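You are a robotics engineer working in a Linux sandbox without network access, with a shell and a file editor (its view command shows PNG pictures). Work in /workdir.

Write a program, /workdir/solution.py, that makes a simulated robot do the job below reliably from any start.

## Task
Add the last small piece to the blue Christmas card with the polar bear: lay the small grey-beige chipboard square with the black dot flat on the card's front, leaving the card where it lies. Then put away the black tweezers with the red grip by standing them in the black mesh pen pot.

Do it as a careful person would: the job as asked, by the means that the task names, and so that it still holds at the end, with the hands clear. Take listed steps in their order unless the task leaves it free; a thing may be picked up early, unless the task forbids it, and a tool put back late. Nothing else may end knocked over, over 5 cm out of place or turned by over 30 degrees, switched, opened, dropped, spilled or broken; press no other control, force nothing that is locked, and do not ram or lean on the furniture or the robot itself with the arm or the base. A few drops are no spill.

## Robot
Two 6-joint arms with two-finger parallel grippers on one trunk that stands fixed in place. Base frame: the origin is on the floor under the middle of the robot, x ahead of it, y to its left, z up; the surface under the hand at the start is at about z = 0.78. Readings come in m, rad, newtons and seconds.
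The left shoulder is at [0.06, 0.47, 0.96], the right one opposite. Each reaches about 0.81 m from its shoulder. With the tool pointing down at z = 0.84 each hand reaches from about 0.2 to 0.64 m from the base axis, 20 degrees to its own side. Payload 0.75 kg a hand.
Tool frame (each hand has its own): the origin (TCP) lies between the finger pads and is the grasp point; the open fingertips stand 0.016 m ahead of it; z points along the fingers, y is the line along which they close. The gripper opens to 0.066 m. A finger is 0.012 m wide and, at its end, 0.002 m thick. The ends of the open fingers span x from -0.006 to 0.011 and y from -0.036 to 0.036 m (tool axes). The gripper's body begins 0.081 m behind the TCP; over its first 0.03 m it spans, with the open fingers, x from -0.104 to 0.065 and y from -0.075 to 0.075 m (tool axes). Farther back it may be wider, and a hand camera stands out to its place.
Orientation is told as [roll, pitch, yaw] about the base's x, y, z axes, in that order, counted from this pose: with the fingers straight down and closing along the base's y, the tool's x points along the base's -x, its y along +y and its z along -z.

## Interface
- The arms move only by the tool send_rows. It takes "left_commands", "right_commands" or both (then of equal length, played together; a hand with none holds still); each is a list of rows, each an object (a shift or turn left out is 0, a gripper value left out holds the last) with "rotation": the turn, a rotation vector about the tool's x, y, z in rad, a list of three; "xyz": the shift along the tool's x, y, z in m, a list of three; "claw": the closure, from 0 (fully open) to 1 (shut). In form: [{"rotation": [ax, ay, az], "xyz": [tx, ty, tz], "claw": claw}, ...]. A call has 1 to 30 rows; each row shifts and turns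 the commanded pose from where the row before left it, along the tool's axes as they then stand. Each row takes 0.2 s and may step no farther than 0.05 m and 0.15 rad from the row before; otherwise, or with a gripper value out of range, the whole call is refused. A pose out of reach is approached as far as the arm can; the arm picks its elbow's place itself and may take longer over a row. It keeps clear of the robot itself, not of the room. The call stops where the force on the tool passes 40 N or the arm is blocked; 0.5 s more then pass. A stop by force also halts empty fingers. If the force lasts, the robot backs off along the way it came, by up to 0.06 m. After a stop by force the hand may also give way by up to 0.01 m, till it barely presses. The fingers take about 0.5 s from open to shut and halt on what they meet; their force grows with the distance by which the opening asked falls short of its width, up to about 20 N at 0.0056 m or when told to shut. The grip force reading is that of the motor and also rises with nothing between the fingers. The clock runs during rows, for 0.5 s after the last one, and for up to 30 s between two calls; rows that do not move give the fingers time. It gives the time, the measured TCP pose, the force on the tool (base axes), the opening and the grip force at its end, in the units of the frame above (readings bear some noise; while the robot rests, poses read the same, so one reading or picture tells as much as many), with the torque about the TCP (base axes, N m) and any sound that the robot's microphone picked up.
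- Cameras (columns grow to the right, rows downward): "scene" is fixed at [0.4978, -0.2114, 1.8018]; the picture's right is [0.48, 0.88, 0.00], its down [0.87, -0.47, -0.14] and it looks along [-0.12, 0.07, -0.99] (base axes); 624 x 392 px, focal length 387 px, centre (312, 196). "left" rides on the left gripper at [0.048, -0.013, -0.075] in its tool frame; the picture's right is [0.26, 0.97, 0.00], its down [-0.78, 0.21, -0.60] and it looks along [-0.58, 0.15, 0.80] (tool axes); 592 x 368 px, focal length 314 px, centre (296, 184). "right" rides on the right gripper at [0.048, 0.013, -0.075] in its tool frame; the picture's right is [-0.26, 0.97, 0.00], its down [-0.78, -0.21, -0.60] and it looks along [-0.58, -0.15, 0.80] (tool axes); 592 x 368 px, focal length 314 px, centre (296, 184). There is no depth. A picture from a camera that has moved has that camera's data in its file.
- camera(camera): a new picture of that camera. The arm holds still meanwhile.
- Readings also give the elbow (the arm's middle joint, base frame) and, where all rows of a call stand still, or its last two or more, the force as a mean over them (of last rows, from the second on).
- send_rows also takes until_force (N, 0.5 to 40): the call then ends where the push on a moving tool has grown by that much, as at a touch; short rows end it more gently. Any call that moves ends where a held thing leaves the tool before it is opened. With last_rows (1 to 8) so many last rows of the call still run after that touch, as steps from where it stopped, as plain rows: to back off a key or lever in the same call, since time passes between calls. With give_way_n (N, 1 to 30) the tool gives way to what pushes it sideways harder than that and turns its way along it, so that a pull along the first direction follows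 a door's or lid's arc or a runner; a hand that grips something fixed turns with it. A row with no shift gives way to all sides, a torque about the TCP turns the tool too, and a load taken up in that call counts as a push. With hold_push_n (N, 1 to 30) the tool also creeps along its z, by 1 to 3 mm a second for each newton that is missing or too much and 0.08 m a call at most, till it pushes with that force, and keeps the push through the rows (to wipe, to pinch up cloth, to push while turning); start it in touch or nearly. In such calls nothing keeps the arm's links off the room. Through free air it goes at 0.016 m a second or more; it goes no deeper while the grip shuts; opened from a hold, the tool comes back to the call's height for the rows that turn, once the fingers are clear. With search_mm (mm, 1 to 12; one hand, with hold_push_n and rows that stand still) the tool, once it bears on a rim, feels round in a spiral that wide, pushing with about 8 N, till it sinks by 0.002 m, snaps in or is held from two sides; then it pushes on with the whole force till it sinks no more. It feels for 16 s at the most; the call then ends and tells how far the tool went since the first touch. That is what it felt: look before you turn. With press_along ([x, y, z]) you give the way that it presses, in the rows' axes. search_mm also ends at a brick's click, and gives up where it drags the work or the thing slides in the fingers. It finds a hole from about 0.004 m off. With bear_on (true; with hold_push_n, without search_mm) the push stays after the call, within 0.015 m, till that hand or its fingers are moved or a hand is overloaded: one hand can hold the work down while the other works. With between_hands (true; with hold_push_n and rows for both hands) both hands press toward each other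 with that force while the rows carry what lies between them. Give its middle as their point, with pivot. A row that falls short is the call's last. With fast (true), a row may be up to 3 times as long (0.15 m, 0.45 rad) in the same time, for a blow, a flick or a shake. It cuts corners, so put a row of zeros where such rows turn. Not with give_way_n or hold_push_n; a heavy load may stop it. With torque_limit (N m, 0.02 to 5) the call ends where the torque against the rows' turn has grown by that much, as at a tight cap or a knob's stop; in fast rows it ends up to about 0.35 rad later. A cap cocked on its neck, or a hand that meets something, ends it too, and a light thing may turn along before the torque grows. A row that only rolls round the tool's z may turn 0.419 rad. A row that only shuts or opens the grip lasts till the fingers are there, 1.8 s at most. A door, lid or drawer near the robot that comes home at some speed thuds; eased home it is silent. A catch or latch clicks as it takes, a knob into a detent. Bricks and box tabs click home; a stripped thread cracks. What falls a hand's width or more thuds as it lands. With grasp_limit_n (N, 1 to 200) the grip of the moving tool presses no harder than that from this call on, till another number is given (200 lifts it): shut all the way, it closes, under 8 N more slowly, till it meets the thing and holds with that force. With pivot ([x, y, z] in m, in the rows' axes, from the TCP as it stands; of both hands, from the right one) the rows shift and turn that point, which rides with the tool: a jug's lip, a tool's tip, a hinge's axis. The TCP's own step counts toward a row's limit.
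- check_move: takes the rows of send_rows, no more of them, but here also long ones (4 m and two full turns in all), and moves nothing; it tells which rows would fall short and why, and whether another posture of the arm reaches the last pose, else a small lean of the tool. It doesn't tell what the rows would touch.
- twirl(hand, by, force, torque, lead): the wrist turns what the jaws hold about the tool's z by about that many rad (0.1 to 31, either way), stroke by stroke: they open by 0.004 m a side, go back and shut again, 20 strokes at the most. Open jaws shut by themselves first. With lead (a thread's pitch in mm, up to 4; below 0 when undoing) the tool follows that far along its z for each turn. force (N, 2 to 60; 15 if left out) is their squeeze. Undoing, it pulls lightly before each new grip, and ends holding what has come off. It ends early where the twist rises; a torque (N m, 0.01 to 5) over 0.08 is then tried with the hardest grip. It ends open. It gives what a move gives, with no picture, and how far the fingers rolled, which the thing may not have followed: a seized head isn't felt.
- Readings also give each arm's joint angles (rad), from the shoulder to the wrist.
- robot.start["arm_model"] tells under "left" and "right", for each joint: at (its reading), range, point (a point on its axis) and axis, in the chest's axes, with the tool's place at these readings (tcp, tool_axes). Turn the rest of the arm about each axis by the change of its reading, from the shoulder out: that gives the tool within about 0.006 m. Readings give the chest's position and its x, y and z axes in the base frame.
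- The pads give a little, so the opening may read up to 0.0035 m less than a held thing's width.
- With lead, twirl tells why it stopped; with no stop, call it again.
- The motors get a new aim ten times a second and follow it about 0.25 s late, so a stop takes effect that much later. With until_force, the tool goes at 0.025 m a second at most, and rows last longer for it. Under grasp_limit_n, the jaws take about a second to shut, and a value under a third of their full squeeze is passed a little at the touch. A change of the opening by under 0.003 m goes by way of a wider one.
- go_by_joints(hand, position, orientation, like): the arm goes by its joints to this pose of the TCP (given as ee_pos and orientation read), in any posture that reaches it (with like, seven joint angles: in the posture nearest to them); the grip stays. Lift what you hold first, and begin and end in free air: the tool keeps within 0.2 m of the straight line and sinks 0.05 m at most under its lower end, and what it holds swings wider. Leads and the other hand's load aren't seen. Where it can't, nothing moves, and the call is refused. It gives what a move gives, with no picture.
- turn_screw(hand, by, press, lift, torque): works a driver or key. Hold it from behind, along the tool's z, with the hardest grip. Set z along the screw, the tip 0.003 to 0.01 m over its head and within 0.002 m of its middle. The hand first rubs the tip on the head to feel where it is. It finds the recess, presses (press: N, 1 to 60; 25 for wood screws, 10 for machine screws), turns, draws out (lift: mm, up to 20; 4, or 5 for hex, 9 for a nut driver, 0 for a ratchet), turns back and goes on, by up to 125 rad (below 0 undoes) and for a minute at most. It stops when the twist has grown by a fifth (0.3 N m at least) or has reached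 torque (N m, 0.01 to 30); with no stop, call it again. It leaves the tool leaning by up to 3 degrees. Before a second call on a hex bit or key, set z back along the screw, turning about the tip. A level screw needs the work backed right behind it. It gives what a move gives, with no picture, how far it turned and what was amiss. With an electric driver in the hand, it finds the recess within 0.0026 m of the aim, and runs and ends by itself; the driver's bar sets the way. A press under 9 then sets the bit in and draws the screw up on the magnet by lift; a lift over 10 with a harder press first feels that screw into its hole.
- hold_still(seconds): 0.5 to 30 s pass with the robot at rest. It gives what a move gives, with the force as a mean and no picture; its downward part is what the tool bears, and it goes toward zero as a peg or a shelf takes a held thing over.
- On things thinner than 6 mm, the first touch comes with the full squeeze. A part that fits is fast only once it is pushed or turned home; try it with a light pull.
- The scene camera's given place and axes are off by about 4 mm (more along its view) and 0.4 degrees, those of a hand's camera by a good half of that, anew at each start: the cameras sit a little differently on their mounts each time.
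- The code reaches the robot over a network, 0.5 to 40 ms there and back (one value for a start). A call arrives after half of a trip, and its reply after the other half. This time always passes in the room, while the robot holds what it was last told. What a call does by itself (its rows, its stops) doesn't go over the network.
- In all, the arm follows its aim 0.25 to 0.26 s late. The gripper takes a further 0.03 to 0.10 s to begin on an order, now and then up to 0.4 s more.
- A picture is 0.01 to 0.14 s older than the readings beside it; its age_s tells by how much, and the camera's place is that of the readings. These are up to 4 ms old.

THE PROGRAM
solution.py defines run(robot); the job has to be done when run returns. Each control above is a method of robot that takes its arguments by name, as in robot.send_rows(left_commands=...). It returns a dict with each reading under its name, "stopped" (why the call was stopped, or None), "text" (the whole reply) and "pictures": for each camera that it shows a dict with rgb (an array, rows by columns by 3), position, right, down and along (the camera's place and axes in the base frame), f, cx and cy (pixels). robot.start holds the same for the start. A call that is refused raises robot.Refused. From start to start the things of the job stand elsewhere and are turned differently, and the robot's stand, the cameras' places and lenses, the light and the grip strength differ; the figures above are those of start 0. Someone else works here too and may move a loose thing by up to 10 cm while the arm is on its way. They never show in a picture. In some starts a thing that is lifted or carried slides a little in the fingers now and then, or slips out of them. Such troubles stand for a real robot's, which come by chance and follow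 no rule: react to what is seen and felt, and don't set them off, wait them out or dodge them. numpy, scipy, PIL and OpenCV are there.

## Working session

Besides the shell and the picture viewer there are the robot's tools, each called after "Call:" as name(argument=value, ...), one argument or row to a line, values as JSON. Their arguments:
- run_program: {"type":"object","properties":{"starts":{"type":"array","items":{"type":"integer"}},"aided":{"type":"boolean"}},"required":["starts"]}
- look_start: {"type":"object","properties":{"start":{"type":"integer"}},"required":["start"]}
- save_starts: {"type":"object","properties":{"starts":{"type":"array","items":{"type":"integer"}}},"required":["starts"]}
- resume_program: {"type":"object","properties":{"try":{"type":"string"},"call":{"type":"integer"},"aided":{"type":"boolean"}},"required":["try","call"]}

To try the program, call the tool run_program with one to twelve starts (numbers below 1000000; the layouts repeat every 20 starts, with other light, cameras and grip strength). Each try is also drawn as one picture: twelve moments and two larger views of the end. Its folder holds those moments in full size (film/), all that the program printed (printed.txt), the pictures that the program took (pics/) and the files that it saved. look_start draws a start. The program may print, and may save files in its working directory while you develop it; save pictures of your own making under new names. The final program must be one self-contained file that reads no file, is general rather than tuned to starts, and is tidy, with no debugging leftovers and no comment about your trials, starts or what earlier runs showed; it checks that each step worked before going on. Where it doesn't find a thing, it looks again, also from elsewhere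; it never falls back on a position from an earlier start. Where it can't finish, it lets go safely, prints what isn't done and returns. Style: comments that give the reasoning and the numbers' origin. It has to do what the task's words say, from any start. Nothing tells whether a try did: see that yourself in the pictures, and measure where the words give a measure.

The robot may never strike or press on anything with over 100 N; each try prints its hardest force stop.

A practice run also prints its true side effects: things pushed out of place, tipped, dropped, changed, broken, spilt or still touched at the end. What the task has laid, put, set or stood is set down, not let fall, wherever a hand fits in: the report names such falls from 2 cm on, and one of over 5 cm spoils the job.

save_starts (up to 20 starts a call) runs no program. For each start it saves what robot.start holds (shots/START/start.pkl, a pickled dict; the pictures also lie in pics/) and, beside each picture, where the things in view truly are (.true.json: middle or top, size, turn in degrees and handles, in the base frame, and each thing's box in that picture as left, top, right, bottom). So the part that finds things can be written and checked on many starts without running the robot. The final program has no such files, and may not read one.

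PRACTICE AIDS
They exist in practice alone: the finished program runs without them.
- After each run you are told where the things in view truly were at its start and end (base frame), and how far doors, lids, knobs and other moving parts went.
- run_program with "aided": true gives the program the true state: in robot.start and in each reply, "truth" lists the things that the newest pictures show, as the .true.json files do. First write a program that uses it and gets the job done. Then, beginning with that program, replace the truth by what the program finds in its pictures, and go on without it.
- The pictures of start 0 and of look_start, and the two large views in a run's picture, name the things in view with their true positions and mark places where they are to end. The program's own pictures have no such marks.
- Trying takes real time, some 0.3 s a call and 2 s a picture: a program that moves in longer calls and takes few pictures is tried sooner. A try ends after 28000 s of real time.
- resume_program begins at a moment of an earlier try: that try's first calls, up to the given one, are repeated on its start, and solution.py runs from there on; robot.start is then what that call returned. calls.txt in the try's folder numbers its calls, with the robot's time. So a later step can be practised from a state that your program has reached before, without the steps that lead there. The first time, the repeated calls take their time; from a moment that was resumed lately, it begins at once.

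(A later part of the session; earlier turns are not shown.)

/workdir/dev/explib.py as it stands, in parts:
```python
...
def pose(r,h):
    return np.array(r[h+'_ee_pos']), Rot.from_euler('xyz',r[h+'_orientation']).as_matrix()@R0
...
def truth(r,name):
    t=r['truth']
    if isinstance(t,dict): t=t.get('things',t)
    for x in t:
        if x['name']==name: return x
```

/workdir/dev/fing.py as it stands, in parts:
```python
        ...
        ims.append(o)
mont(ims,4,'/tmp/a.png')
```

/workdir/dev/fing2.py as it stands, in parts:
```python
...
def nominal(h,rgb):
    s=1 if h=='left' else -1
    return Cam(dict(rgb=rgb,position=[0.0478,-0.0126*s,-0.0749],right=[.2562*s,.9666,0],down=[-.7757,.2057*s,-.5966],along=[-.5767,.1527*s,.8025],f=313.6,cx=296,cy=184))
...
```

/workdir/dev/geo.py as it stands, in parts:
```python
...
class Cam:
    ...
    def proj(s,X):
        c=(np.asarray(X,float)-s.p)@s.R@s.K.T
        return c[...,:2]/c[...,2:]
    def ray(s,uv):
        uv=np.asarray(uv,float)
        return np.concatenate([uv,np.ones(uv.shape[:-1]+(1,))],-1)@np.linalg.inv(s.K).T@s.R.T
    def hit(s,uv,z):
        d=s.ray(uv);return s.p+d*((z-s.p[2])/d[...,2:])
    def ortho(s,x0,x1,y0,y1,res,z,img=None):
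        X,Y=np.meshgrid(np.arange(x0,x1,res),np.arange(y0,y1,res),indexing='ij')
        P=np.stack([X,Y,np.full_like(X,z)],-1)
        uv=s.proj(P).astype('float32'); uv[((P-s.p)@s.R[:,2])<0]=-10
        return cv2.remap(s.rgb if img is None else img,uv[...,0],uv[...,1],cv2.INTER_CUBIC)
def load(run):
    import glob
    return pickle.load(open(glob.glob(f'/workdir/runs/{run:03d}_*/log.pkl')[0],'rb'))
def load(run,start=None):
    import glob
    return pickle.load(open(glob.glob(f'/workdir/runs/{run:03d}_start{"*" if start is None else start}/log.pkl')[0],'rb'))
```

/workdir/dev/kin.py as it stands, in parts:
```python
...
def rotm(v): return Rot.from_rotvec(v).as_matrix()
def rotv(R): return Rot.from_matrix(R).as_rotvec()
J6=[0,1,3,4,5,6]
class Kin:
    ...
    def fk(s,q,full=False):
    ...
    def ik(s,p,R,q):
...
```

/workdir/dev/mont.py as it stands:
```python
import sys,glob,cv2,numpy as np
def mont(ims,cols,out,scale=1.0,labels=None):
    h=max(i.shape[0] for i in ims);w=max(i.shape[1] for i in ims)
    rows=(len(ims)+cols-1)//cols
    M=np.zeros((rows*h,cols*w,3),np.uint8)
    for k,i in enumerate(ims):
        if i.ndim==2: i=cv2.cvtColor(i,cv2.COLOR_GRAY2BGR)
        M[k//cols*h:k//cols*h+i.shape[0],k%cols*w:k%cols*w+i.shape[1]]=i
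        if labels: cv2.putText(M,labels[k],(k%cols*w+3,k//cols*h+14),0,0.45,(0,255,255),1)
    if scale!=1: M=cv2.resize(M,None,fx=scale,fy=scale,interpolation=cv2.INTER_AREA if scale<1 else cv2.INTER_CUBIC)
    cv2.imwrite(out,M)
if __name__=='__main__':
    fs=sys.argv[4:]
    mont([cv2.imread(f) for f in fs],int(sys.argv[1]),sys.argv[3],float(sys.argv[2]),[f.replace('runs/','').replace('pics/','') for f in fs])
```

```bash
cd /workdir/dev; cat > plane.py <<'EOF'
from geo import *
from kin import *
from explib import pose,truth
from scipy.optimize import least_squares
import copy
np.set_printoptions(suppress=True,linewidth=200)
def moved(c,rv,t):
    o=copy.copy(c);D=rotm(rv);o.R=D@c.R;o.p=c.tcp+D@(c.p-c.tcp)+t;return o
def prep(c,centre,z,wood):
    b=(centre[0]-.13,centre[0]+.13,centre[1]-.13,centre[1]+.13,.0005,z)
    o=c.ortho(*b).astype('float32');s=cv2.blur(o,(3,3));lum=s.mean(2)
    yel=(s[...,0]-s[...,2])/(s.sum(2)+10)
    m=(lum>62)&((yel>.075) if wood else (np.abs(yel)<.05))
    m=cv2.erode(m.astype('uint8'),np.ones((7,7)))
    g=np.log(o.mean(2)+5);w=m.astype('float32')
    bp=cv2.GaussianBlur(g,(0,0),.8)-cv2.GaussianBlur(g*w,(0,0),3)/(cv2.GaussianBlur(w,(0,0),3)+1e-6)
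    return bp*w,m,b
def matches(a,b,centre,z,wood,R):
    A,ma,bx=prep(a,centre,z,wood);B,mb,_=prep(b,centre,z,wood);h=16;out=[]
    for i in range(h+R,A.shape[0]-h-R,14):
        for j in range(h+R,A.shape[1]-h-R,14):
            if ma[i-h:i+h+1,j-h:j+h+1].mean()<.9 or mb[i-h:i+h+1,j-h:j+h+1].mean()<.9: continue
            S=cv2.matchTemplate(B[i-h-R:i+h+R+1,j-h-R:j+h+R+1],A[i-h:i+h+1,j-h:j+h+1],cv2.TM_CCOEFF_NORMED)
            u,v=np.unravel_index(S.argmax(),S.shape)
            if S[u,v]<.5 or min(u,v)<1 or max(u,v)>2*R-1: continue
            N=S[u-1:u+2,v-1:v+2];g=np.array([N[2,1]-N[0,1],N[1,2]-N[1,0]])/2;c=(N[2,2]+N[0,0]-N[0,2]-N[2,0])/4
            H=-np.array([[N[2,1]+N[0,1]-2*N[1,1],c],[c,N[1,2]+N[1,0]-2*N[1,1]]]);ev,V=np.linalg.eigh(H)
            if ev[0]<=0: continue
            d=np.linalg.solve(H,g)
            if np.abs(d).max()>1.5: continue
            pa=np.array([bx[0]+i*.0005,bx[2]+j*.0005,z]);pb=pa+np.r_[(np.array([u,v])-R+d)*.0005,0]
            out.append((a.proj(pa),b.proj(pb),(V*np.sqrt(ev/ev[1])).T))
    return [np.array(x) for x in zip(*out)]
def fit(a,b,centre,z,wood):
    x=np.zeros(10)
    def cams(x): return moved(a,x[:3],[0,0,x[3]]),moved(b,x[:3]+x[4:7],x[7:]+[0,0,x[3]])
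    sig=np.r_[[.07]*3,.006,[.005]*3,[.0007]*3]
    for R in (12,4,3):
        ua,ub,W=matches(*cams(x),centre,z,wood,R)
        def raw(x):
            A,B=cams(x);return np.einsum('nij,nj->ni',W,(A.hit(ua,z)-B.hit(ub,z))[:,:2])
        for sc in ((2e-3,1e-3,4e-4,2e-4) if R>5 else (3e-4,1.5e-4,1e-4)):
            w=1/np.sqrt(1+((raw(x)/sc)**2).sum(1,keepdims=True))
            r=least_squares(lambda x:np.r_[(raw(x)*w**2/sc).ravel(),x/sig],x,x_scale=sig);x=r.x
    e=np.linalg.norm(raw(x),axis=1)
    sd=np.sqrt(np.diag(np.linalg.inv(r.jac.T@r.jac)))
    return x,(e<2e-4).sum(),len(e),np.median(e),sd
if __name__=='__main__':
  import time
  for s in (1,7,2,23):
    LL=load(3,s)
    for h,name,z,wood,prs in (('left','chipboard square',.78,True,[(2,1),(2,3),(6,5),(6,7),(10,9),(10,11)]),('right','tweezers',.786,False,[(4,3),(6,5),(6,7),(8,9),(8,10)])):
        V=[]
        for e in LL:
            if e['tag']=='pic' and e['cam']==h:
                c=Cam(e['r']['pictures'][h]);c.tcp=pose(e['last'],h)[0];V.append(c)
        for i,j in prs:
            t=time.time()
            try: x,n,N,e,sd=fit(V[i],V[j],truth(LL[0]['r'],name)['centre'],z,wood)
            except Exception as ex: print(ex);continue
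            print(s,h[0],i,j,np.degrees(x[:3]).round(2),'z',(x[3]*1e3).round(1),'rel',np.degrees(x[4:7]).round(2),(x[7:]*1e3).round(1),n,N,'%.2f'%(e*1e3),np.degrees(sd[:2]).round(2),'%.1fs'%(time.time()-t))
EOF
python3 plane.py
```

```text
1 l 2 1 [-1.3   0.89  1.9 ] z 1.5 rel [ 0.01  0.11 -0.08] [ 0.2  0.  -0.3] 300 301 0.03 [0.26 0.27] 0.8s
1 l 2 3 [-1.26  0.86  1.49] z 0.6 rel [ 0.01 -0.05  0.03] [ 0.5 -0.2 -0.2] 269 270 0.03 [0.37 0.38] 0.7s
1 l 6 5 [-1.34  0.64  1.8 ] z 2.0 rel [ 0.01  0.02 -0.04] [ 0.2  0.  -0.3] 240 240 0.02 [0.29 0.34] 0.6s
1 l 6 7 [-1.39  0.54  2.35] z 1.2 rel [-0.01 -0.06 -0.  ] [ 0.3 -0.4 -0.2] 227 227 0.02 [0.25 0.58] 0.6s
1 l 10 9 [-1.7   0.7   1.16] z 2.6 rel [-0.11 -0.02 -0.07] [ 0.2 -0.2 -0.2] 221 222 0.03 [0.28 0.21] 0.6s
1 l 10 11 [-1.36  0.89  2.06] z 3.4 rel [-0.03 -0.07 -0.06] [-0.1 -0.4 -0.3] 190 191 0.02 [0.34 0.43] 0.6s
1 r 4 3 [ 1.19  4.36 -3.25] z 0.1 rel [-0.25 -0.1   0.07] [ 0.3 -0.1 -0.1] 201 261 0.08 [0.15 0.15] 0.8s
1 r 6 5 [ 1.71  4.11 -2.92] z -0.0 rel [ 0.   -0.05 -0.08] [ 0.3  0.1 -0.5] 241 344 0.11 [0.18 0.15] 1.0s
1 r 6 7 [ 2.46  4.82 -3.08] z 1.3 rel [-0.05  0.1   0.12] [-0.2 -0.6 -0. ] 168 221 0.10 [0.53 0.47] 0.8s
1 r 8 9 [ 2.54  5.26 -1.45] z 3.7 rel [ 0.32 -0.08  0.13] [0.3 0.8 0. ] 230 274 0.11 [0.25 0.15] 1.0s
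1 r 8 10 [1.74 4.76 0.14] z 4.0 rel [ 0.3  -0.09 -0.03] [ 0.8  0.8 -0. ] 185 274 0.13 [0.35 0.17] 0.9s
7 l 2 1 [-2.4   1.68  4.24] z -1.0 rel [ 0.03  0.19 -0.16] [ 0.1  0.5 -0.5] 275 287 0.06 [0.31 0.26] 0.8s
7 l 2 3 [-2.06  1.58  3.87] z -1.0 rel [ 0.04 -0.1   0.03] [ 0.8  0.1 -0.6] 260 273 0.07 [0.37 0.24] 0.7s
7 l 6 5 [-1.78  1.73  3.45] z -0.6 rel [-0.02  0.01 -0.11] [ 0.7 -0.1 -0.1] 267 273 0.07 [0.28 0.34] 0.7s
7 l 6 7 [-2.19  1.09  4.48] z -1.6 rel [-0.05 -0.14 -0.03] [ 0.6 -0.7 -0.1] 268 279 0.06 [0.26 0.54] 0.7s
7 l 10 9 [-2.21  0.82  3.02] z -0.8 rel [-0.22 -0.18 -0.19] [ 0.3 -0.3 -0.4] 320 326 0.06 [0.21 0.28] 0.8s
7 l 10 11 [-1.75  1.27  4.59] z -2.7 rel [-0.02 -0.16 -0.14] [ 0.1 -0.9 -0.1] 290 294 0.05 [0.3  0.27] 0.8s
7 r 4 3 [-0.15  0.42  0.17] z 0.1 rel [ 0.06 -0.01 -0.02] [-0.2 -0.  -0.3] 165 211 0.04 [0.21 0.27] 0.7s
7 r 6 5 [-0.75  0.51  0.6 ] z -3.3 rel [ 0.    0.01 -0.02] [0.4 0.4 0. ] 290 350 0.06 [0.12 0.08] 0.8s
7 r 6 7 [-0.44  0.34 -0.06] z -3.2 rel [ 0.11  0.03 -0.01] [-0.  -0.4 -0.2] 214 254 0.07 [0.39 0.3 ] 0.7s
7 r 8 9 [-0.68  0.53  0.46] z -2.4 rel [0.04 0.02 0.02] [ 0.1  0.4 -0.2] 276 326 0.07 [0.14 0.11] 0.9s
7 r 8 10 [-0.44  0.7   0.29] z -3.5 rel [0.03 0.02 0.04] [ 0.3  0.5 -0.2] 240 341 0.09 [0.2  0.15] 0.7s
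2 l 2 1 [ 0.31 -1.98 -2.49] z -1.4 rel [-0.05 -0.15  0.12] [ 0.2 -0.5 -0.2] 301 306 0.03 [0.24 0.27] 0.6s
2 l 2 3 [ 0.12 -1.61 -1.75] z -2.9 rel [-0.02  0.03 -0.01] [-0.1 -0.3 -0.2] 293 294 0.02 [0.36 0.33] 0.6s
2 l 6 5 [ 0.35 -1.9  -2.39] z -1.0 rel [-0.02 -0.01  0.03] [ 0.  -0.1 -0.2] 318 318 0.02 [0.23 0.25] 0.6s
2 l 6 7 [ 0.46 -2.   -2.5 ] z -2.7 rel [ 0.07 -0.   -0.01] [-0.2  0.1 -0.5] 293 293 0.02 [0.24 0.42] 0.6s
2 l 10 9 [ 0.38 -2.03 -2.75] z -1.4 rel [ 0.17 -0.01  0.13] [-0.1  0.3 -0.4] 271 277 0.02 [0.25 0.25] 0.6s
2 l 10 11 [ 0.41 -2.37 -3.87] z -3.2 rel [ 0.11 -0.01  0.06] [-0.   0.3 -0.5] 227 230 0.02 [0.33 0.36] 0.7s
not enough values to unpack (expected 3, got 0)
not enough values to unpack (expected 3, got 0)
not enough values to unpack (expected 3, got 0)
not enough values to unpack (expected 3, got 0)
not enough values to unpack (expected 3, got 0)
23 l 2 1 [-2.91  1.73  1.85] z 3.1 rel [ 0.07  0.27 -0.16] [-0.   0.3 -0.4] 312 312 0.03 [0.28 0.25] 0.8s
23 l 2 3 [-3.26  1.71  2.03] z 2.7 rel [ 0.02 -0.07  0.07] [ 0.4 -0.2 -0.4] 288 288 0.02 [0.33 0.39] 0.8s
23 l 6 5 [-3.09  1.93  2.33] z 2.9 rel [-0.07  0.03 -0.09] [ 0.2  0.  -0.3] 236 243 0.03 [0.23 0.31] 0.5s
23 l 6 7 [-2.85  0.72  2.25] z 1.2 rel [-0.04 -0.25  0.05] [ 0.1 -0.5 -0.1] 231 238 0.03 [0.28 0.44] 0.5s
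23 l 10 9 [-3.14  1.86  2.71] z 4.1 rel [-0.11 -0.01 -0.13] [ 0.2  0.3 -0.6] 163 164 0.03 [0.3  0.28] 0.5s
23 l 10 11 [-2.97  1.55  2.43] z 1.5 rel [-0.03 -0.15 -0.05] [-0.  -0.3 -0.4] 131 131 0.03 [0.46 0.44] 0.5s
23 r 4 3 [-2.1  -0.02  3.38] z 1.8 rel [0.22 0.11 0.02] [ 0.1  0.1 -0.3] 252 314 0.06 [0.08 0.14] 0.8s
23 r 6 5 [-2.04  0.3   3.73] z -1.1 rel [0.12 0.06 0.05] [ 0.1  0.3 -0.5] 292 369 0.08 [0.13 0.11] 0.7s
23 r 6 7 [-2.3   0.34  3.2 ] z -0.6 rel [-0.12 -0.03 -0.06] [ 0.1 -0.6  0.2] 206 254 0.08 [0.38 0.32] 0.6s
23 r 8 9 [-2.21 -0.89  3.26] z -0.1 rel [-0.03 -0.01 -0.08] [ 0.   0.6 -0.1] 255 311 0.09 [0.19 0.18] 0.8s
23 r 8 10 [-2.07 -0.84  3.08] z -3.2 rel [-0.11 -0.02 -0.06] [ 0.2  0.5 -0.5] 239 351 0.10 [0.18 0.17] 0.8s
```

```bash
cd /workdir/dev; cat > lagfit.py <<'EOF'
from geo import *
from kin import *
from explib import pose
from scipy.optimize import least_squares
np.set_printoptions(suppress=True,linewidth=200)
rows=[]
for s in (1,7,2,23):
  L=load(3,s);st=L[0]['r']
  for h in ('left','right'):
    K=Kin(st,h);p0,R0=pose(st,h);pp,pR=p0,R0;E=[]
    for e in L:
        if e['tag'] in('go','stepL','stepR') and e['h']==h:
            if any('reach' in k for k in e['r']): break
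            q=np.array(e['r'][h+'_joint angles'])[J6];qm=K.ik(*pose(e['r'],h),q);qc=K.ik(e['cp'],e['cR'],q)
            qb=K.ik(e['cp']+(pp-e['cp'])*.2,e['cR']@rotm(.2*rotv(e['cR'].T@pR)),q);pp,pR=e['cp'],e['cR']
            if e['tag']!='go': continue
            p,R,J,P=K.fk(qm,True)
            out=np.cross(J[3:,1],[0,0,1]);E.append(dict(lag=qc-qm,d=qc-qb,J=J,p=p,ext=(P[4]-P[1])@out,ext2=(p-P[2])@out))
    rows.append((s,h,p0,R0,E))
def res(x,show=False):
    out=[]
    for k,(s,h,p0,R0,E) in enumerate(rows):
        o=x[16+6*k:22+6*k]
        for e in E:
            lag=e['lag']+np.linalg.solve(e['J'],np.r_[o[:3]+np.cross(o[3:],e['p']-p0),o[3:]])
            mid=x[:6].copy();half=x[6:12].copy();mid[1]+=x[12]*(e['ext']-.45);half[1]+=x[13]*(e['ext']-.45);mid[2]+=x[14]*(e['ext2']-.3);half[2]+=x[15]*(e['ext2']-.3)
            r=(lag-mid-half*np.sign(e['d']))*(np.abs(e['d'])>.008);out.append(r)
        if show: print(s,h,(o*1e3).round(1),'R0',(rotv(R0@np.diag([-1,1,-1]))*1e3).round(0),(np.array(out[-len(E):]).std(0)*1e3).round(1),[(round(e['ext'],2),int(e['lag'][1]*1e3)) for e in E if e['d'][1]<-.008])
        out.append(o*.3)
    return np.concatenate(out)
r=least_squares(res,np.zeros(16+48),loss='soft_l1',f_scale=.003);print((r.x[:16]*1e3).round(1));res(r.x,True)
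EOF
python3 lagfit.py | sed 's/np.float64//g'
cat > canon.py <<'EOF'
from plane import *
ims=[]
def views(s,h):
    V=[]
    for e in load(3,s):
        if e['tag']=='pic' and e['cam']==h:
            c=Cam(e['r']['pictures'][h]);c.tcp=pose(e['last'],h)[0];V.append(c)
    return V
def patch(c,o,yaw,z,a,b,res,grid=.01):
    U,W=np.meshgrid(np.arange(-a,a,res),-np.arange(-b,b,res));cs,sn=np.cos(yaw),np.sin(yaw)
    uv=c.proj(np.stack([o[0]+cs*U-sn*W,o[1]+sn*U+cs*W,U*0+z],-1)).astype('float32')
    im=np.ascontiguousarray((255*(cv2.remap(c.rgb,uv[...,0],uv[...,1],cv2.INTER_CUBIC)/255.)**.7).astype('uint8')[...,::-1]);g=int(round(grid/res))
    im[::g,::4]=(0,160,0);im[::4,::g]=(0,160,0);im[im.shape[0]//2,::2]=(0,0,255);im[::2,im.shape[1]//2]=(0,0,255)
    return im
V=views(1,'left');x=fit(V[15],V[14],[.394,0],.78,True)[0];print(x)
ims.append(patch(moved(V[14],x[:3]+x[4:7],x[7:]+[0,0,x[3]]),[.394,.001],np.radians(34.8),.784,.09,.07,.0002))
V=views(1,'left');x=fit(V[6],V[5],[.404,.144],.78,True)[0]
ims.append(patch(moved(V[6],x[:3],[0,0,x[3]]),[.404,.144],np.radians(-39),.781,.04,.03,.0001))
V=views(7,'right');x=fit(V[6],V[5],[.688,-.139],.786,False)[0]
ims.append(patch(moved(V[6],x[:3],[0,0,x[3]]),[.688,-.139],np.radians(81),.7945,.07,.03,.0002*7/9))
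x=fit(V[4],V[3],[.688,-.139],.786,False)[0]
ims.append(patch(moved(V[4],x[:3],[0,0,x[3]]),[.688,-.139],np.radians(81),.7945,.07,.03,.0002*7/9))
mont(ims,2,'/tmp/a.png')
EOF
python3 canon.py
```

```text
[-0.01656562  0.01673696 -0.00171693  0.00360435  0.00204833 -0.00007863 -0.00096825  0.00013097 -0.00017256 -0.00018386]Traceback (most recent call last):
  File "/workdir/dev/lagfit.py", line 18, in <module>
    out=np.cross(J[3:,1],[0,0,1]);E.append(dict(lag=qc-qm,d=qc-qb,J=J,p=p,ext=(P[4]-P[1])@out,ext2=(p-P[2])@out))
                                                    ~~^~~
TypeError: unsupported operand type(s) for -: 'NoneType' and 'float'
```

View /tmp/a.png

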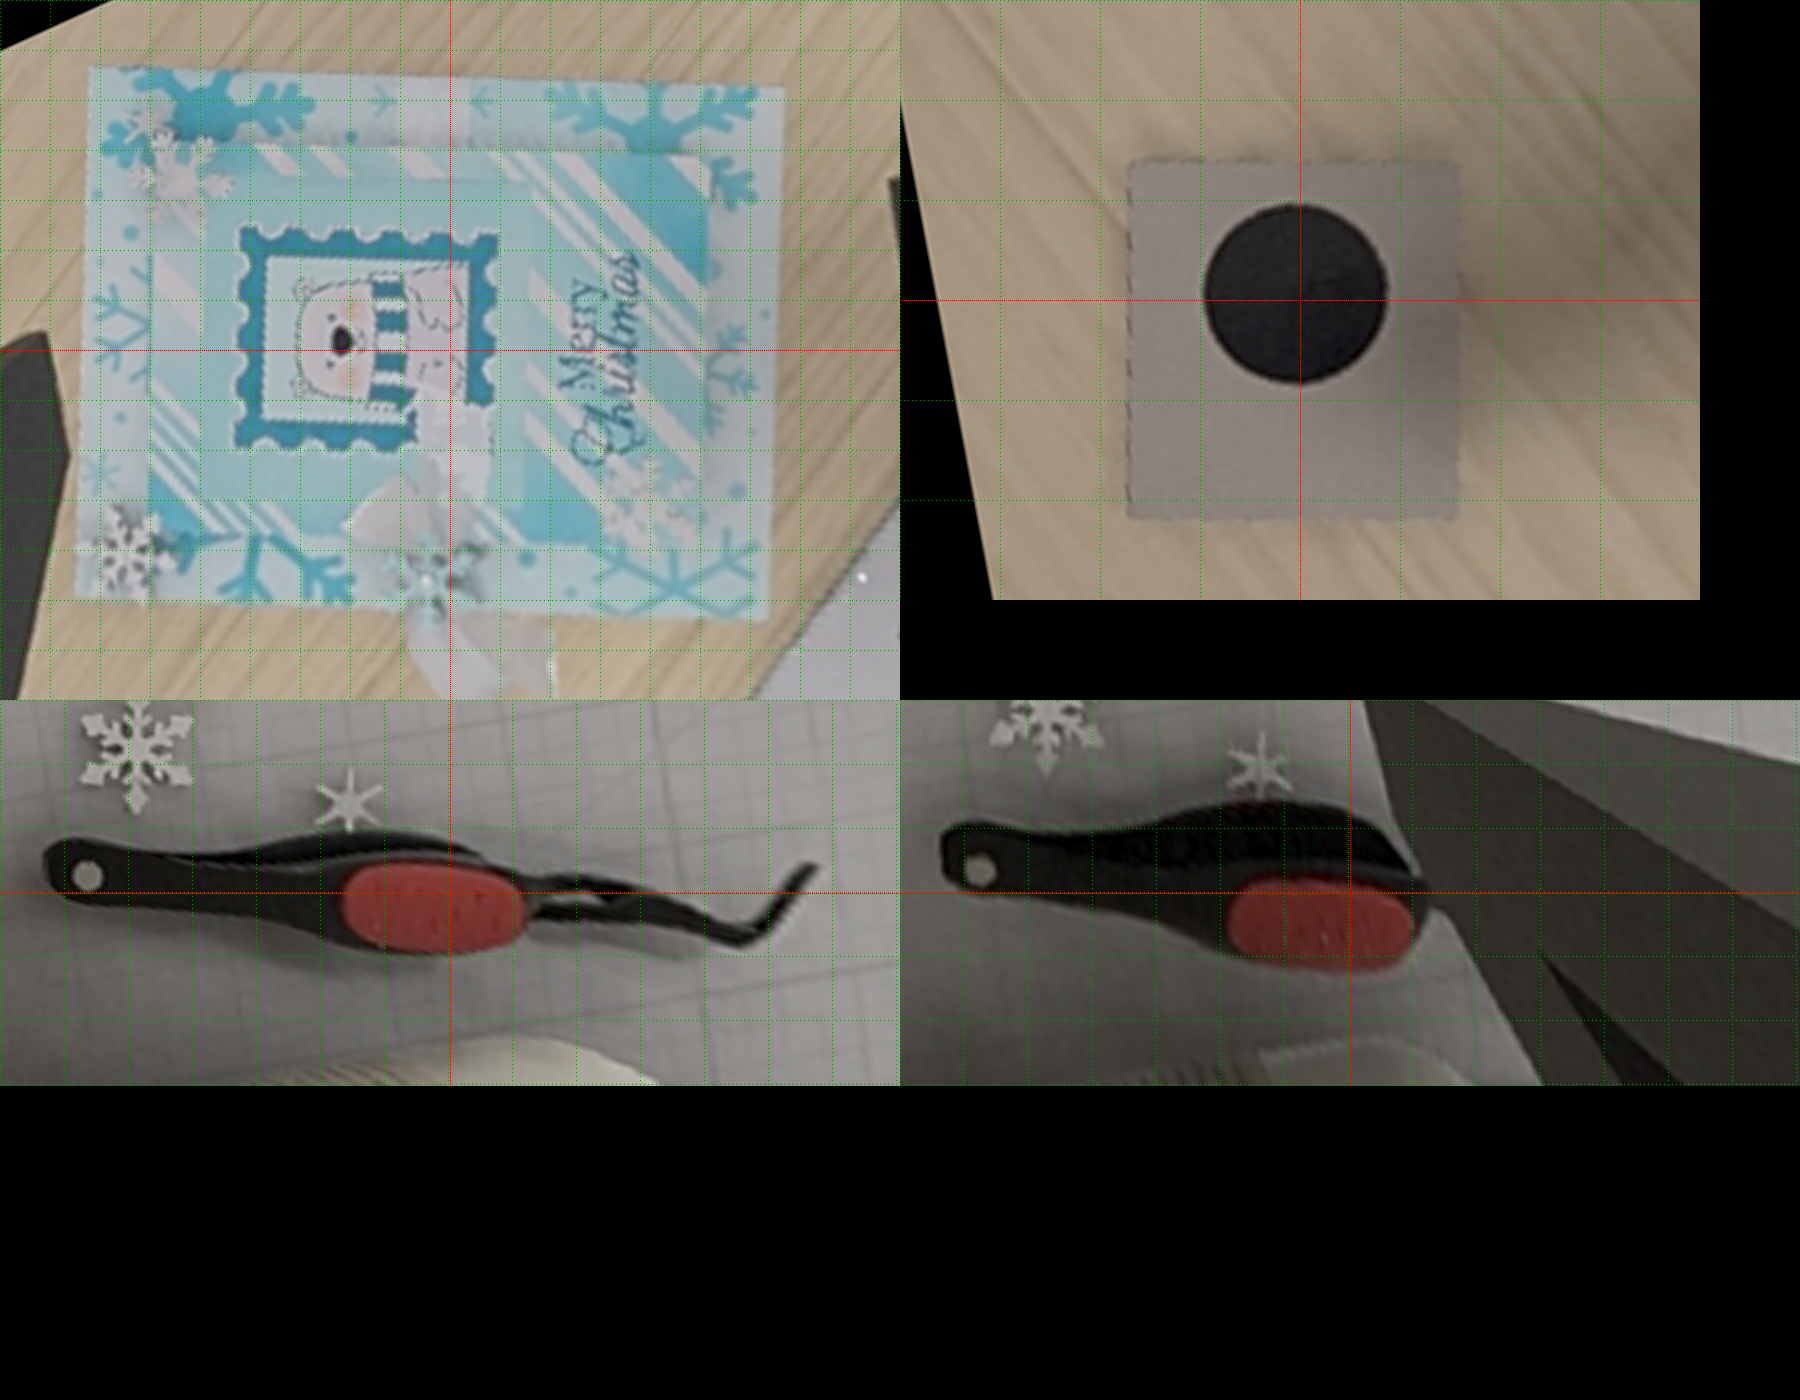

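```bash
cd /workdir/dev; sed -i "s/            if e\['tag'\]!='go': continue/            if e['tag']!='go' or qc is None or qb is None: continue/" lagfit.py; python3 lagfit.py | sed 's/np.float64//g'
python3 -c "
from fing2 import *
c=nominal('left',None);M=np.diag([1,-1,1.])
for nm,(a0,a1),(b0,b1) in (('outer',((193.2,85.6),(138.9,89)),((400,137.6),(446.8,163.1))),('inner',((191.1,117.8),(164.5,167.4)),((386.7,163.6),(398.2,221.2)))):
    n1=M@np.cross(c.ray(a0),c.ray(a1));n2=np.cross(c.ray(b0),c.ray(b1));d=np.cross(n1,n2);print(nm,d/-d[2])
L=[e for e in load(2) if e['tag']=='pic' and e['cam']=='left']
c.p+=[-0.0002,0.0038,-0.002];ims=[]
for k in (3,4,5,6):
  i=np.ascontiguousarray((255*(L[k]['r']['pictures']['left']['rgb'][...,::-1]/255)**.6).astype('uint8'));w=L[k]['last']['left_width']
  for sg in (-1,1):
    for P in ([[9,0,16],[-1,0,16],[9,2,16],[21,21,-29],[-8,4,-40],[-8,25,-40]],[[21,17,-26],[24,40,-22],[20,45,-15],[-10,45,-15],[-10,5,-50],[25,60,-50]]):
        P=np.array(P)*1e-3+[0,w/2,0];P[:,1]*=sg
        cv2.polylines(i,[cv2.convexHull(c.proj(P).astype('int32'))],True,(0,255,0))
  ims.append(i)
mont(ims,2,'/tmp/a.png')
"
```

```text
[ -0.4 -17.2  -6.1  -2.1  -1.6   1.3   2.6  19.6   8.    3.6   4.9   3.3 -50.3  29.3 -56.5   6. ]
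1 left [  0.4   0.7   5.7 -12.4  -9.9  -2. ] R0 [11.  4. -0.] [0.8 1.5 3.3 0.  2.5 1.2] [((0.2), -15), ((0.45), -30), ((0.41), -22), ((0.46), -28), ((0.43), -27), ((0.51), -31), ((0.2), -16)]
1 right [  0.5  -0.1   3.7   3.4 -11.2   0.6] R0 [-9.  7.  3.] [1.4 3.5 4.5 1.4 3.9 1.8] [((0.53), -39), ((0.53), -41), ((0.51), -39), ((0.3), -12)]
7 left [ -0.1   1.1   5.7 -11.5 -14.3  -3.3] R0 [11.  7. -2.] [1.8 2.4 3.4 0.  2.8 3.6] [((0.2), -15), ((0.45), -23), ((0.41), -16), ((0.46), -28), ((0.44), -25)]
7 right [-0.9  0.1  6.1 13.8 -7.7 -2.8] R0 [-7.  7.  2.] [1.5 2.3 2.5 0.9 2.4 2.1] [((0.55), -32), ((0.52), -29), ((0.3), -11)]
2 left [ -0.3   0.8   5.4 -10.3 -12.   -0.1] R0 [12.  5. -2.] [3.4 3.3 3.8 0.  3.5 2.9] [((0.2), -8), ((0.43), -31), ((0.39), -21), ((0.44), -26), ((0.42), -21), ((0.52), -34), ((0.2), -9)]
2 right [ -0.2   0.3   3.4   5.4 -10.6  -0.9] R0 [-5.  5.  0.] [1.7 3.9 6.4 0.6 3.9 3. ] [((0.53), -38), ((0.53), -39), ((0.51), -38), ((0.3), -19)]
23 left [ -0.9   0.5   6.9  -8.6 -15.4  -0.5] R0 [12.  5. -0.] [1.8 2.6 6.2 0.  3.  1.3] [((0.19), -4), ((0.51), -27), ((0.47), -22), ((0.51), -26), ((0.48), -24), ((0.53), -27)]
23 right [  0.1   0.1   4.    6.  -12.5  -2.9] R0 [-5.  7.  2.] [1.9 4.2 8.1 0.6 4.9 3. ] [((0.53), -38), ((0.53), -36), ((0.51), -36), ((0.3), -21)]
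outer [ 0.17760105  0.50688954 -1.        ]
inner [-0.35906501  0.09792398 -1.        ]
```

View /tmp/a.png

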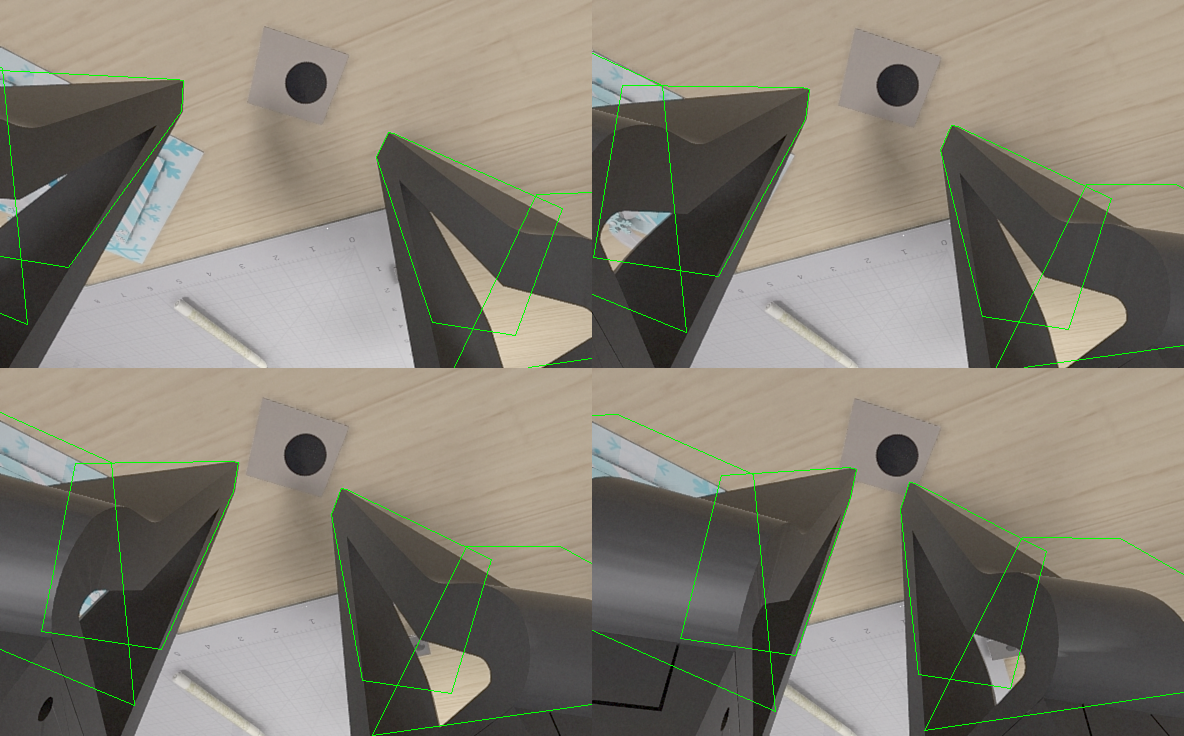

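```bash
cd /workdir/dev; cat > colstat.py <<'EOF'
from geo import *
import json
np.set_printoptions(suppress=True,linewidth=200)
def tr(s):
    th={}
    for c in ['scene','left','right']:
        for t in json.load(open(f'/workdir/shots/{s}/pics/000_{c}.true.json'))['things']: th.setdefault(t['name'],t)
    return th
def feat(v): v=np.log(np.asarray(v,float)+4);return np.array([v.mean(),v[0]-v[1],v[1]-v[2]])
if __name__=='__main__':
  S={}
  for s in range(20):
    d=pickle.load(open(f'../shots/{s}/start.pkl','rb'));T=tr(s)
    for h in ('scene','left','right'):
        c=Cam(d['pictures'][h])
        def med(b,dark=True):
            o=c.ortho(*b,.002,.78).reshape(-1,3);l=o.mean(1);o=o[l>.55*np.percentile(c.rgb.mean(2),85)];return feat(np.median(o,0)) if len(o) else np.full(3,np.nan)
        wood=med((.32,.48,-.6,.5));S.setdefault('wood '+h,[]).append(wood);S.setdefault('mat '+h,[]).append(med((.52,.65,-.35,.1))-wood)
        if h!='scene': S.setdefault('finger',[]).append(feat(np.percentile(c.rgb[95:125,20:150].reshape(-1,3) if h=='left' else c.rgb[100:125,440:570].reshape(-1,3),80,axis=0))-wood);continue
        def at(P): uv=np.round(c.proj(P)).astype(int);return feat(c.rgb[uv[1],uv[0]])-wood
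        q=T['chipboard square'];a=np.radians(q['yaw']);w=np.array([-np.sin(a),np.cos(a),0])
        for n,P in (('dot',q['centre']+w*.0045),('pad',np.array(T['tweezers']['centre'])+[0,0,.004]),('pot',np.array(T['pen pot']['centre'])-[0,0,.045])): S.setdefault(n,[]).append(at(P))
        x,y,_=T['card front']['centre'];S.setdefault('card',[]).append(med((x-.04,x+.04,y-.04,y+.04))-wood)
  for k,v in S.items(): print(k,[np.nanpercentile(v,p,axis=0).round(2) for p in (0,15,50,85,100)])
EOF
python3 colstat.py; python3 mont.py 3 1 /tmp/a.png ../shots/{12,13,15,16,18,19}/pics/000_scene.png ../shots/2/pics/000_right.png ../runs/003_start2/pics/00[1-9]_scene.png ../runs/002_start1/pics/026_left.png
```

```text
wood scene [array([4.75, 0.  , 0.07]), array([4.82, 0.09, 0.19]), array([4.88, 0.11, 0.2 ]), array([4.98, 0.14, 0.25]), array([5.04, 0.21, 0.28])]
mat scene [array([-0.13, -0.11, -0.24]), array([-0.03, -0.11, -0.24]), array([ 0.1 , -0.09, -0.23]), array([ 0.14, -0.08, -0.21]), array([ 0.2 , -0.07, -0.18])]
dot [array([-2.55, -0.13, -0.24]), array([-1.67, -0.07, -0.19]), array([-1.36, -0.02, -0.13]), array([-0.97,  0.1 , -0.05]), array([-0.07,  0.25,  0.41])]
pad [array([-2.69, -0.06, -0.23]), array([-1.25,  0.55, -0.2 ]), array([-0.96,  0.85, -0.17]), array([-0.75,  0.99, -0.13]), array([0.03, 1.05, 0.12])]
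pot [array([-1.3 , -0.1 , -0.22]), array([-1.16, -0.08, -0.21]), array([-0.8 , -0.05, -0.2 ]), array([-0.65, -0.04, -0.14]), array([-0.56,  0.  , -0.09])]
card [array([ 0.09, -0.31, -0.24]), array([ 0.11, -0.3 , -0.24]), array([ 0.12, -0.28, -0.23]), array([ 0.14, -0.26, -0.22]), array([ 0.18, -0.25, -0.2 ])]
wood left [array([4.67, 0.08, 0.15]), array([4.77, 0.08, 0.2 ]), array([4.88, 0.12, 0.22]), array([4.99, 0.17, 0.27]), array([5.09, 0.18, 0.29])]
mat left [array([ 0.11, -0.13, -0.26]), array([ 0.14, -0.12, -0.25]), array([ 0.2 , -0.11, -0.25]), array([ 0.24, -0.1 , -0.22]), array([ 0.28, -0.07, -0.2 ])]
finger [array([-1.24, -0.11, -0.25]), array([-1.17, -0.07, -0.17]), array([-1.11, -0.04, -0.15]), array([-0.99, -0.03, -0.13]), array([ 0.11,  0.01, -0.  ])]
wood right [array([4.69, 0.03, 0.11]), array([4.74, 0.11, 0.19]), array([4.85, 0.13, 0.23]), array([4.98, 0.15, 0.27]), array([5.15, 0.22, 0.34])]
mat right [array([-0.12, -0.11, -0.25]), array([-0.09, -0.1 , -0.25]), array([-0.01, -0.09, -0.24]), array([ 0.09, -0.08, -0.23]), array([ 0.15, -0.08, -0.2 ])]
```

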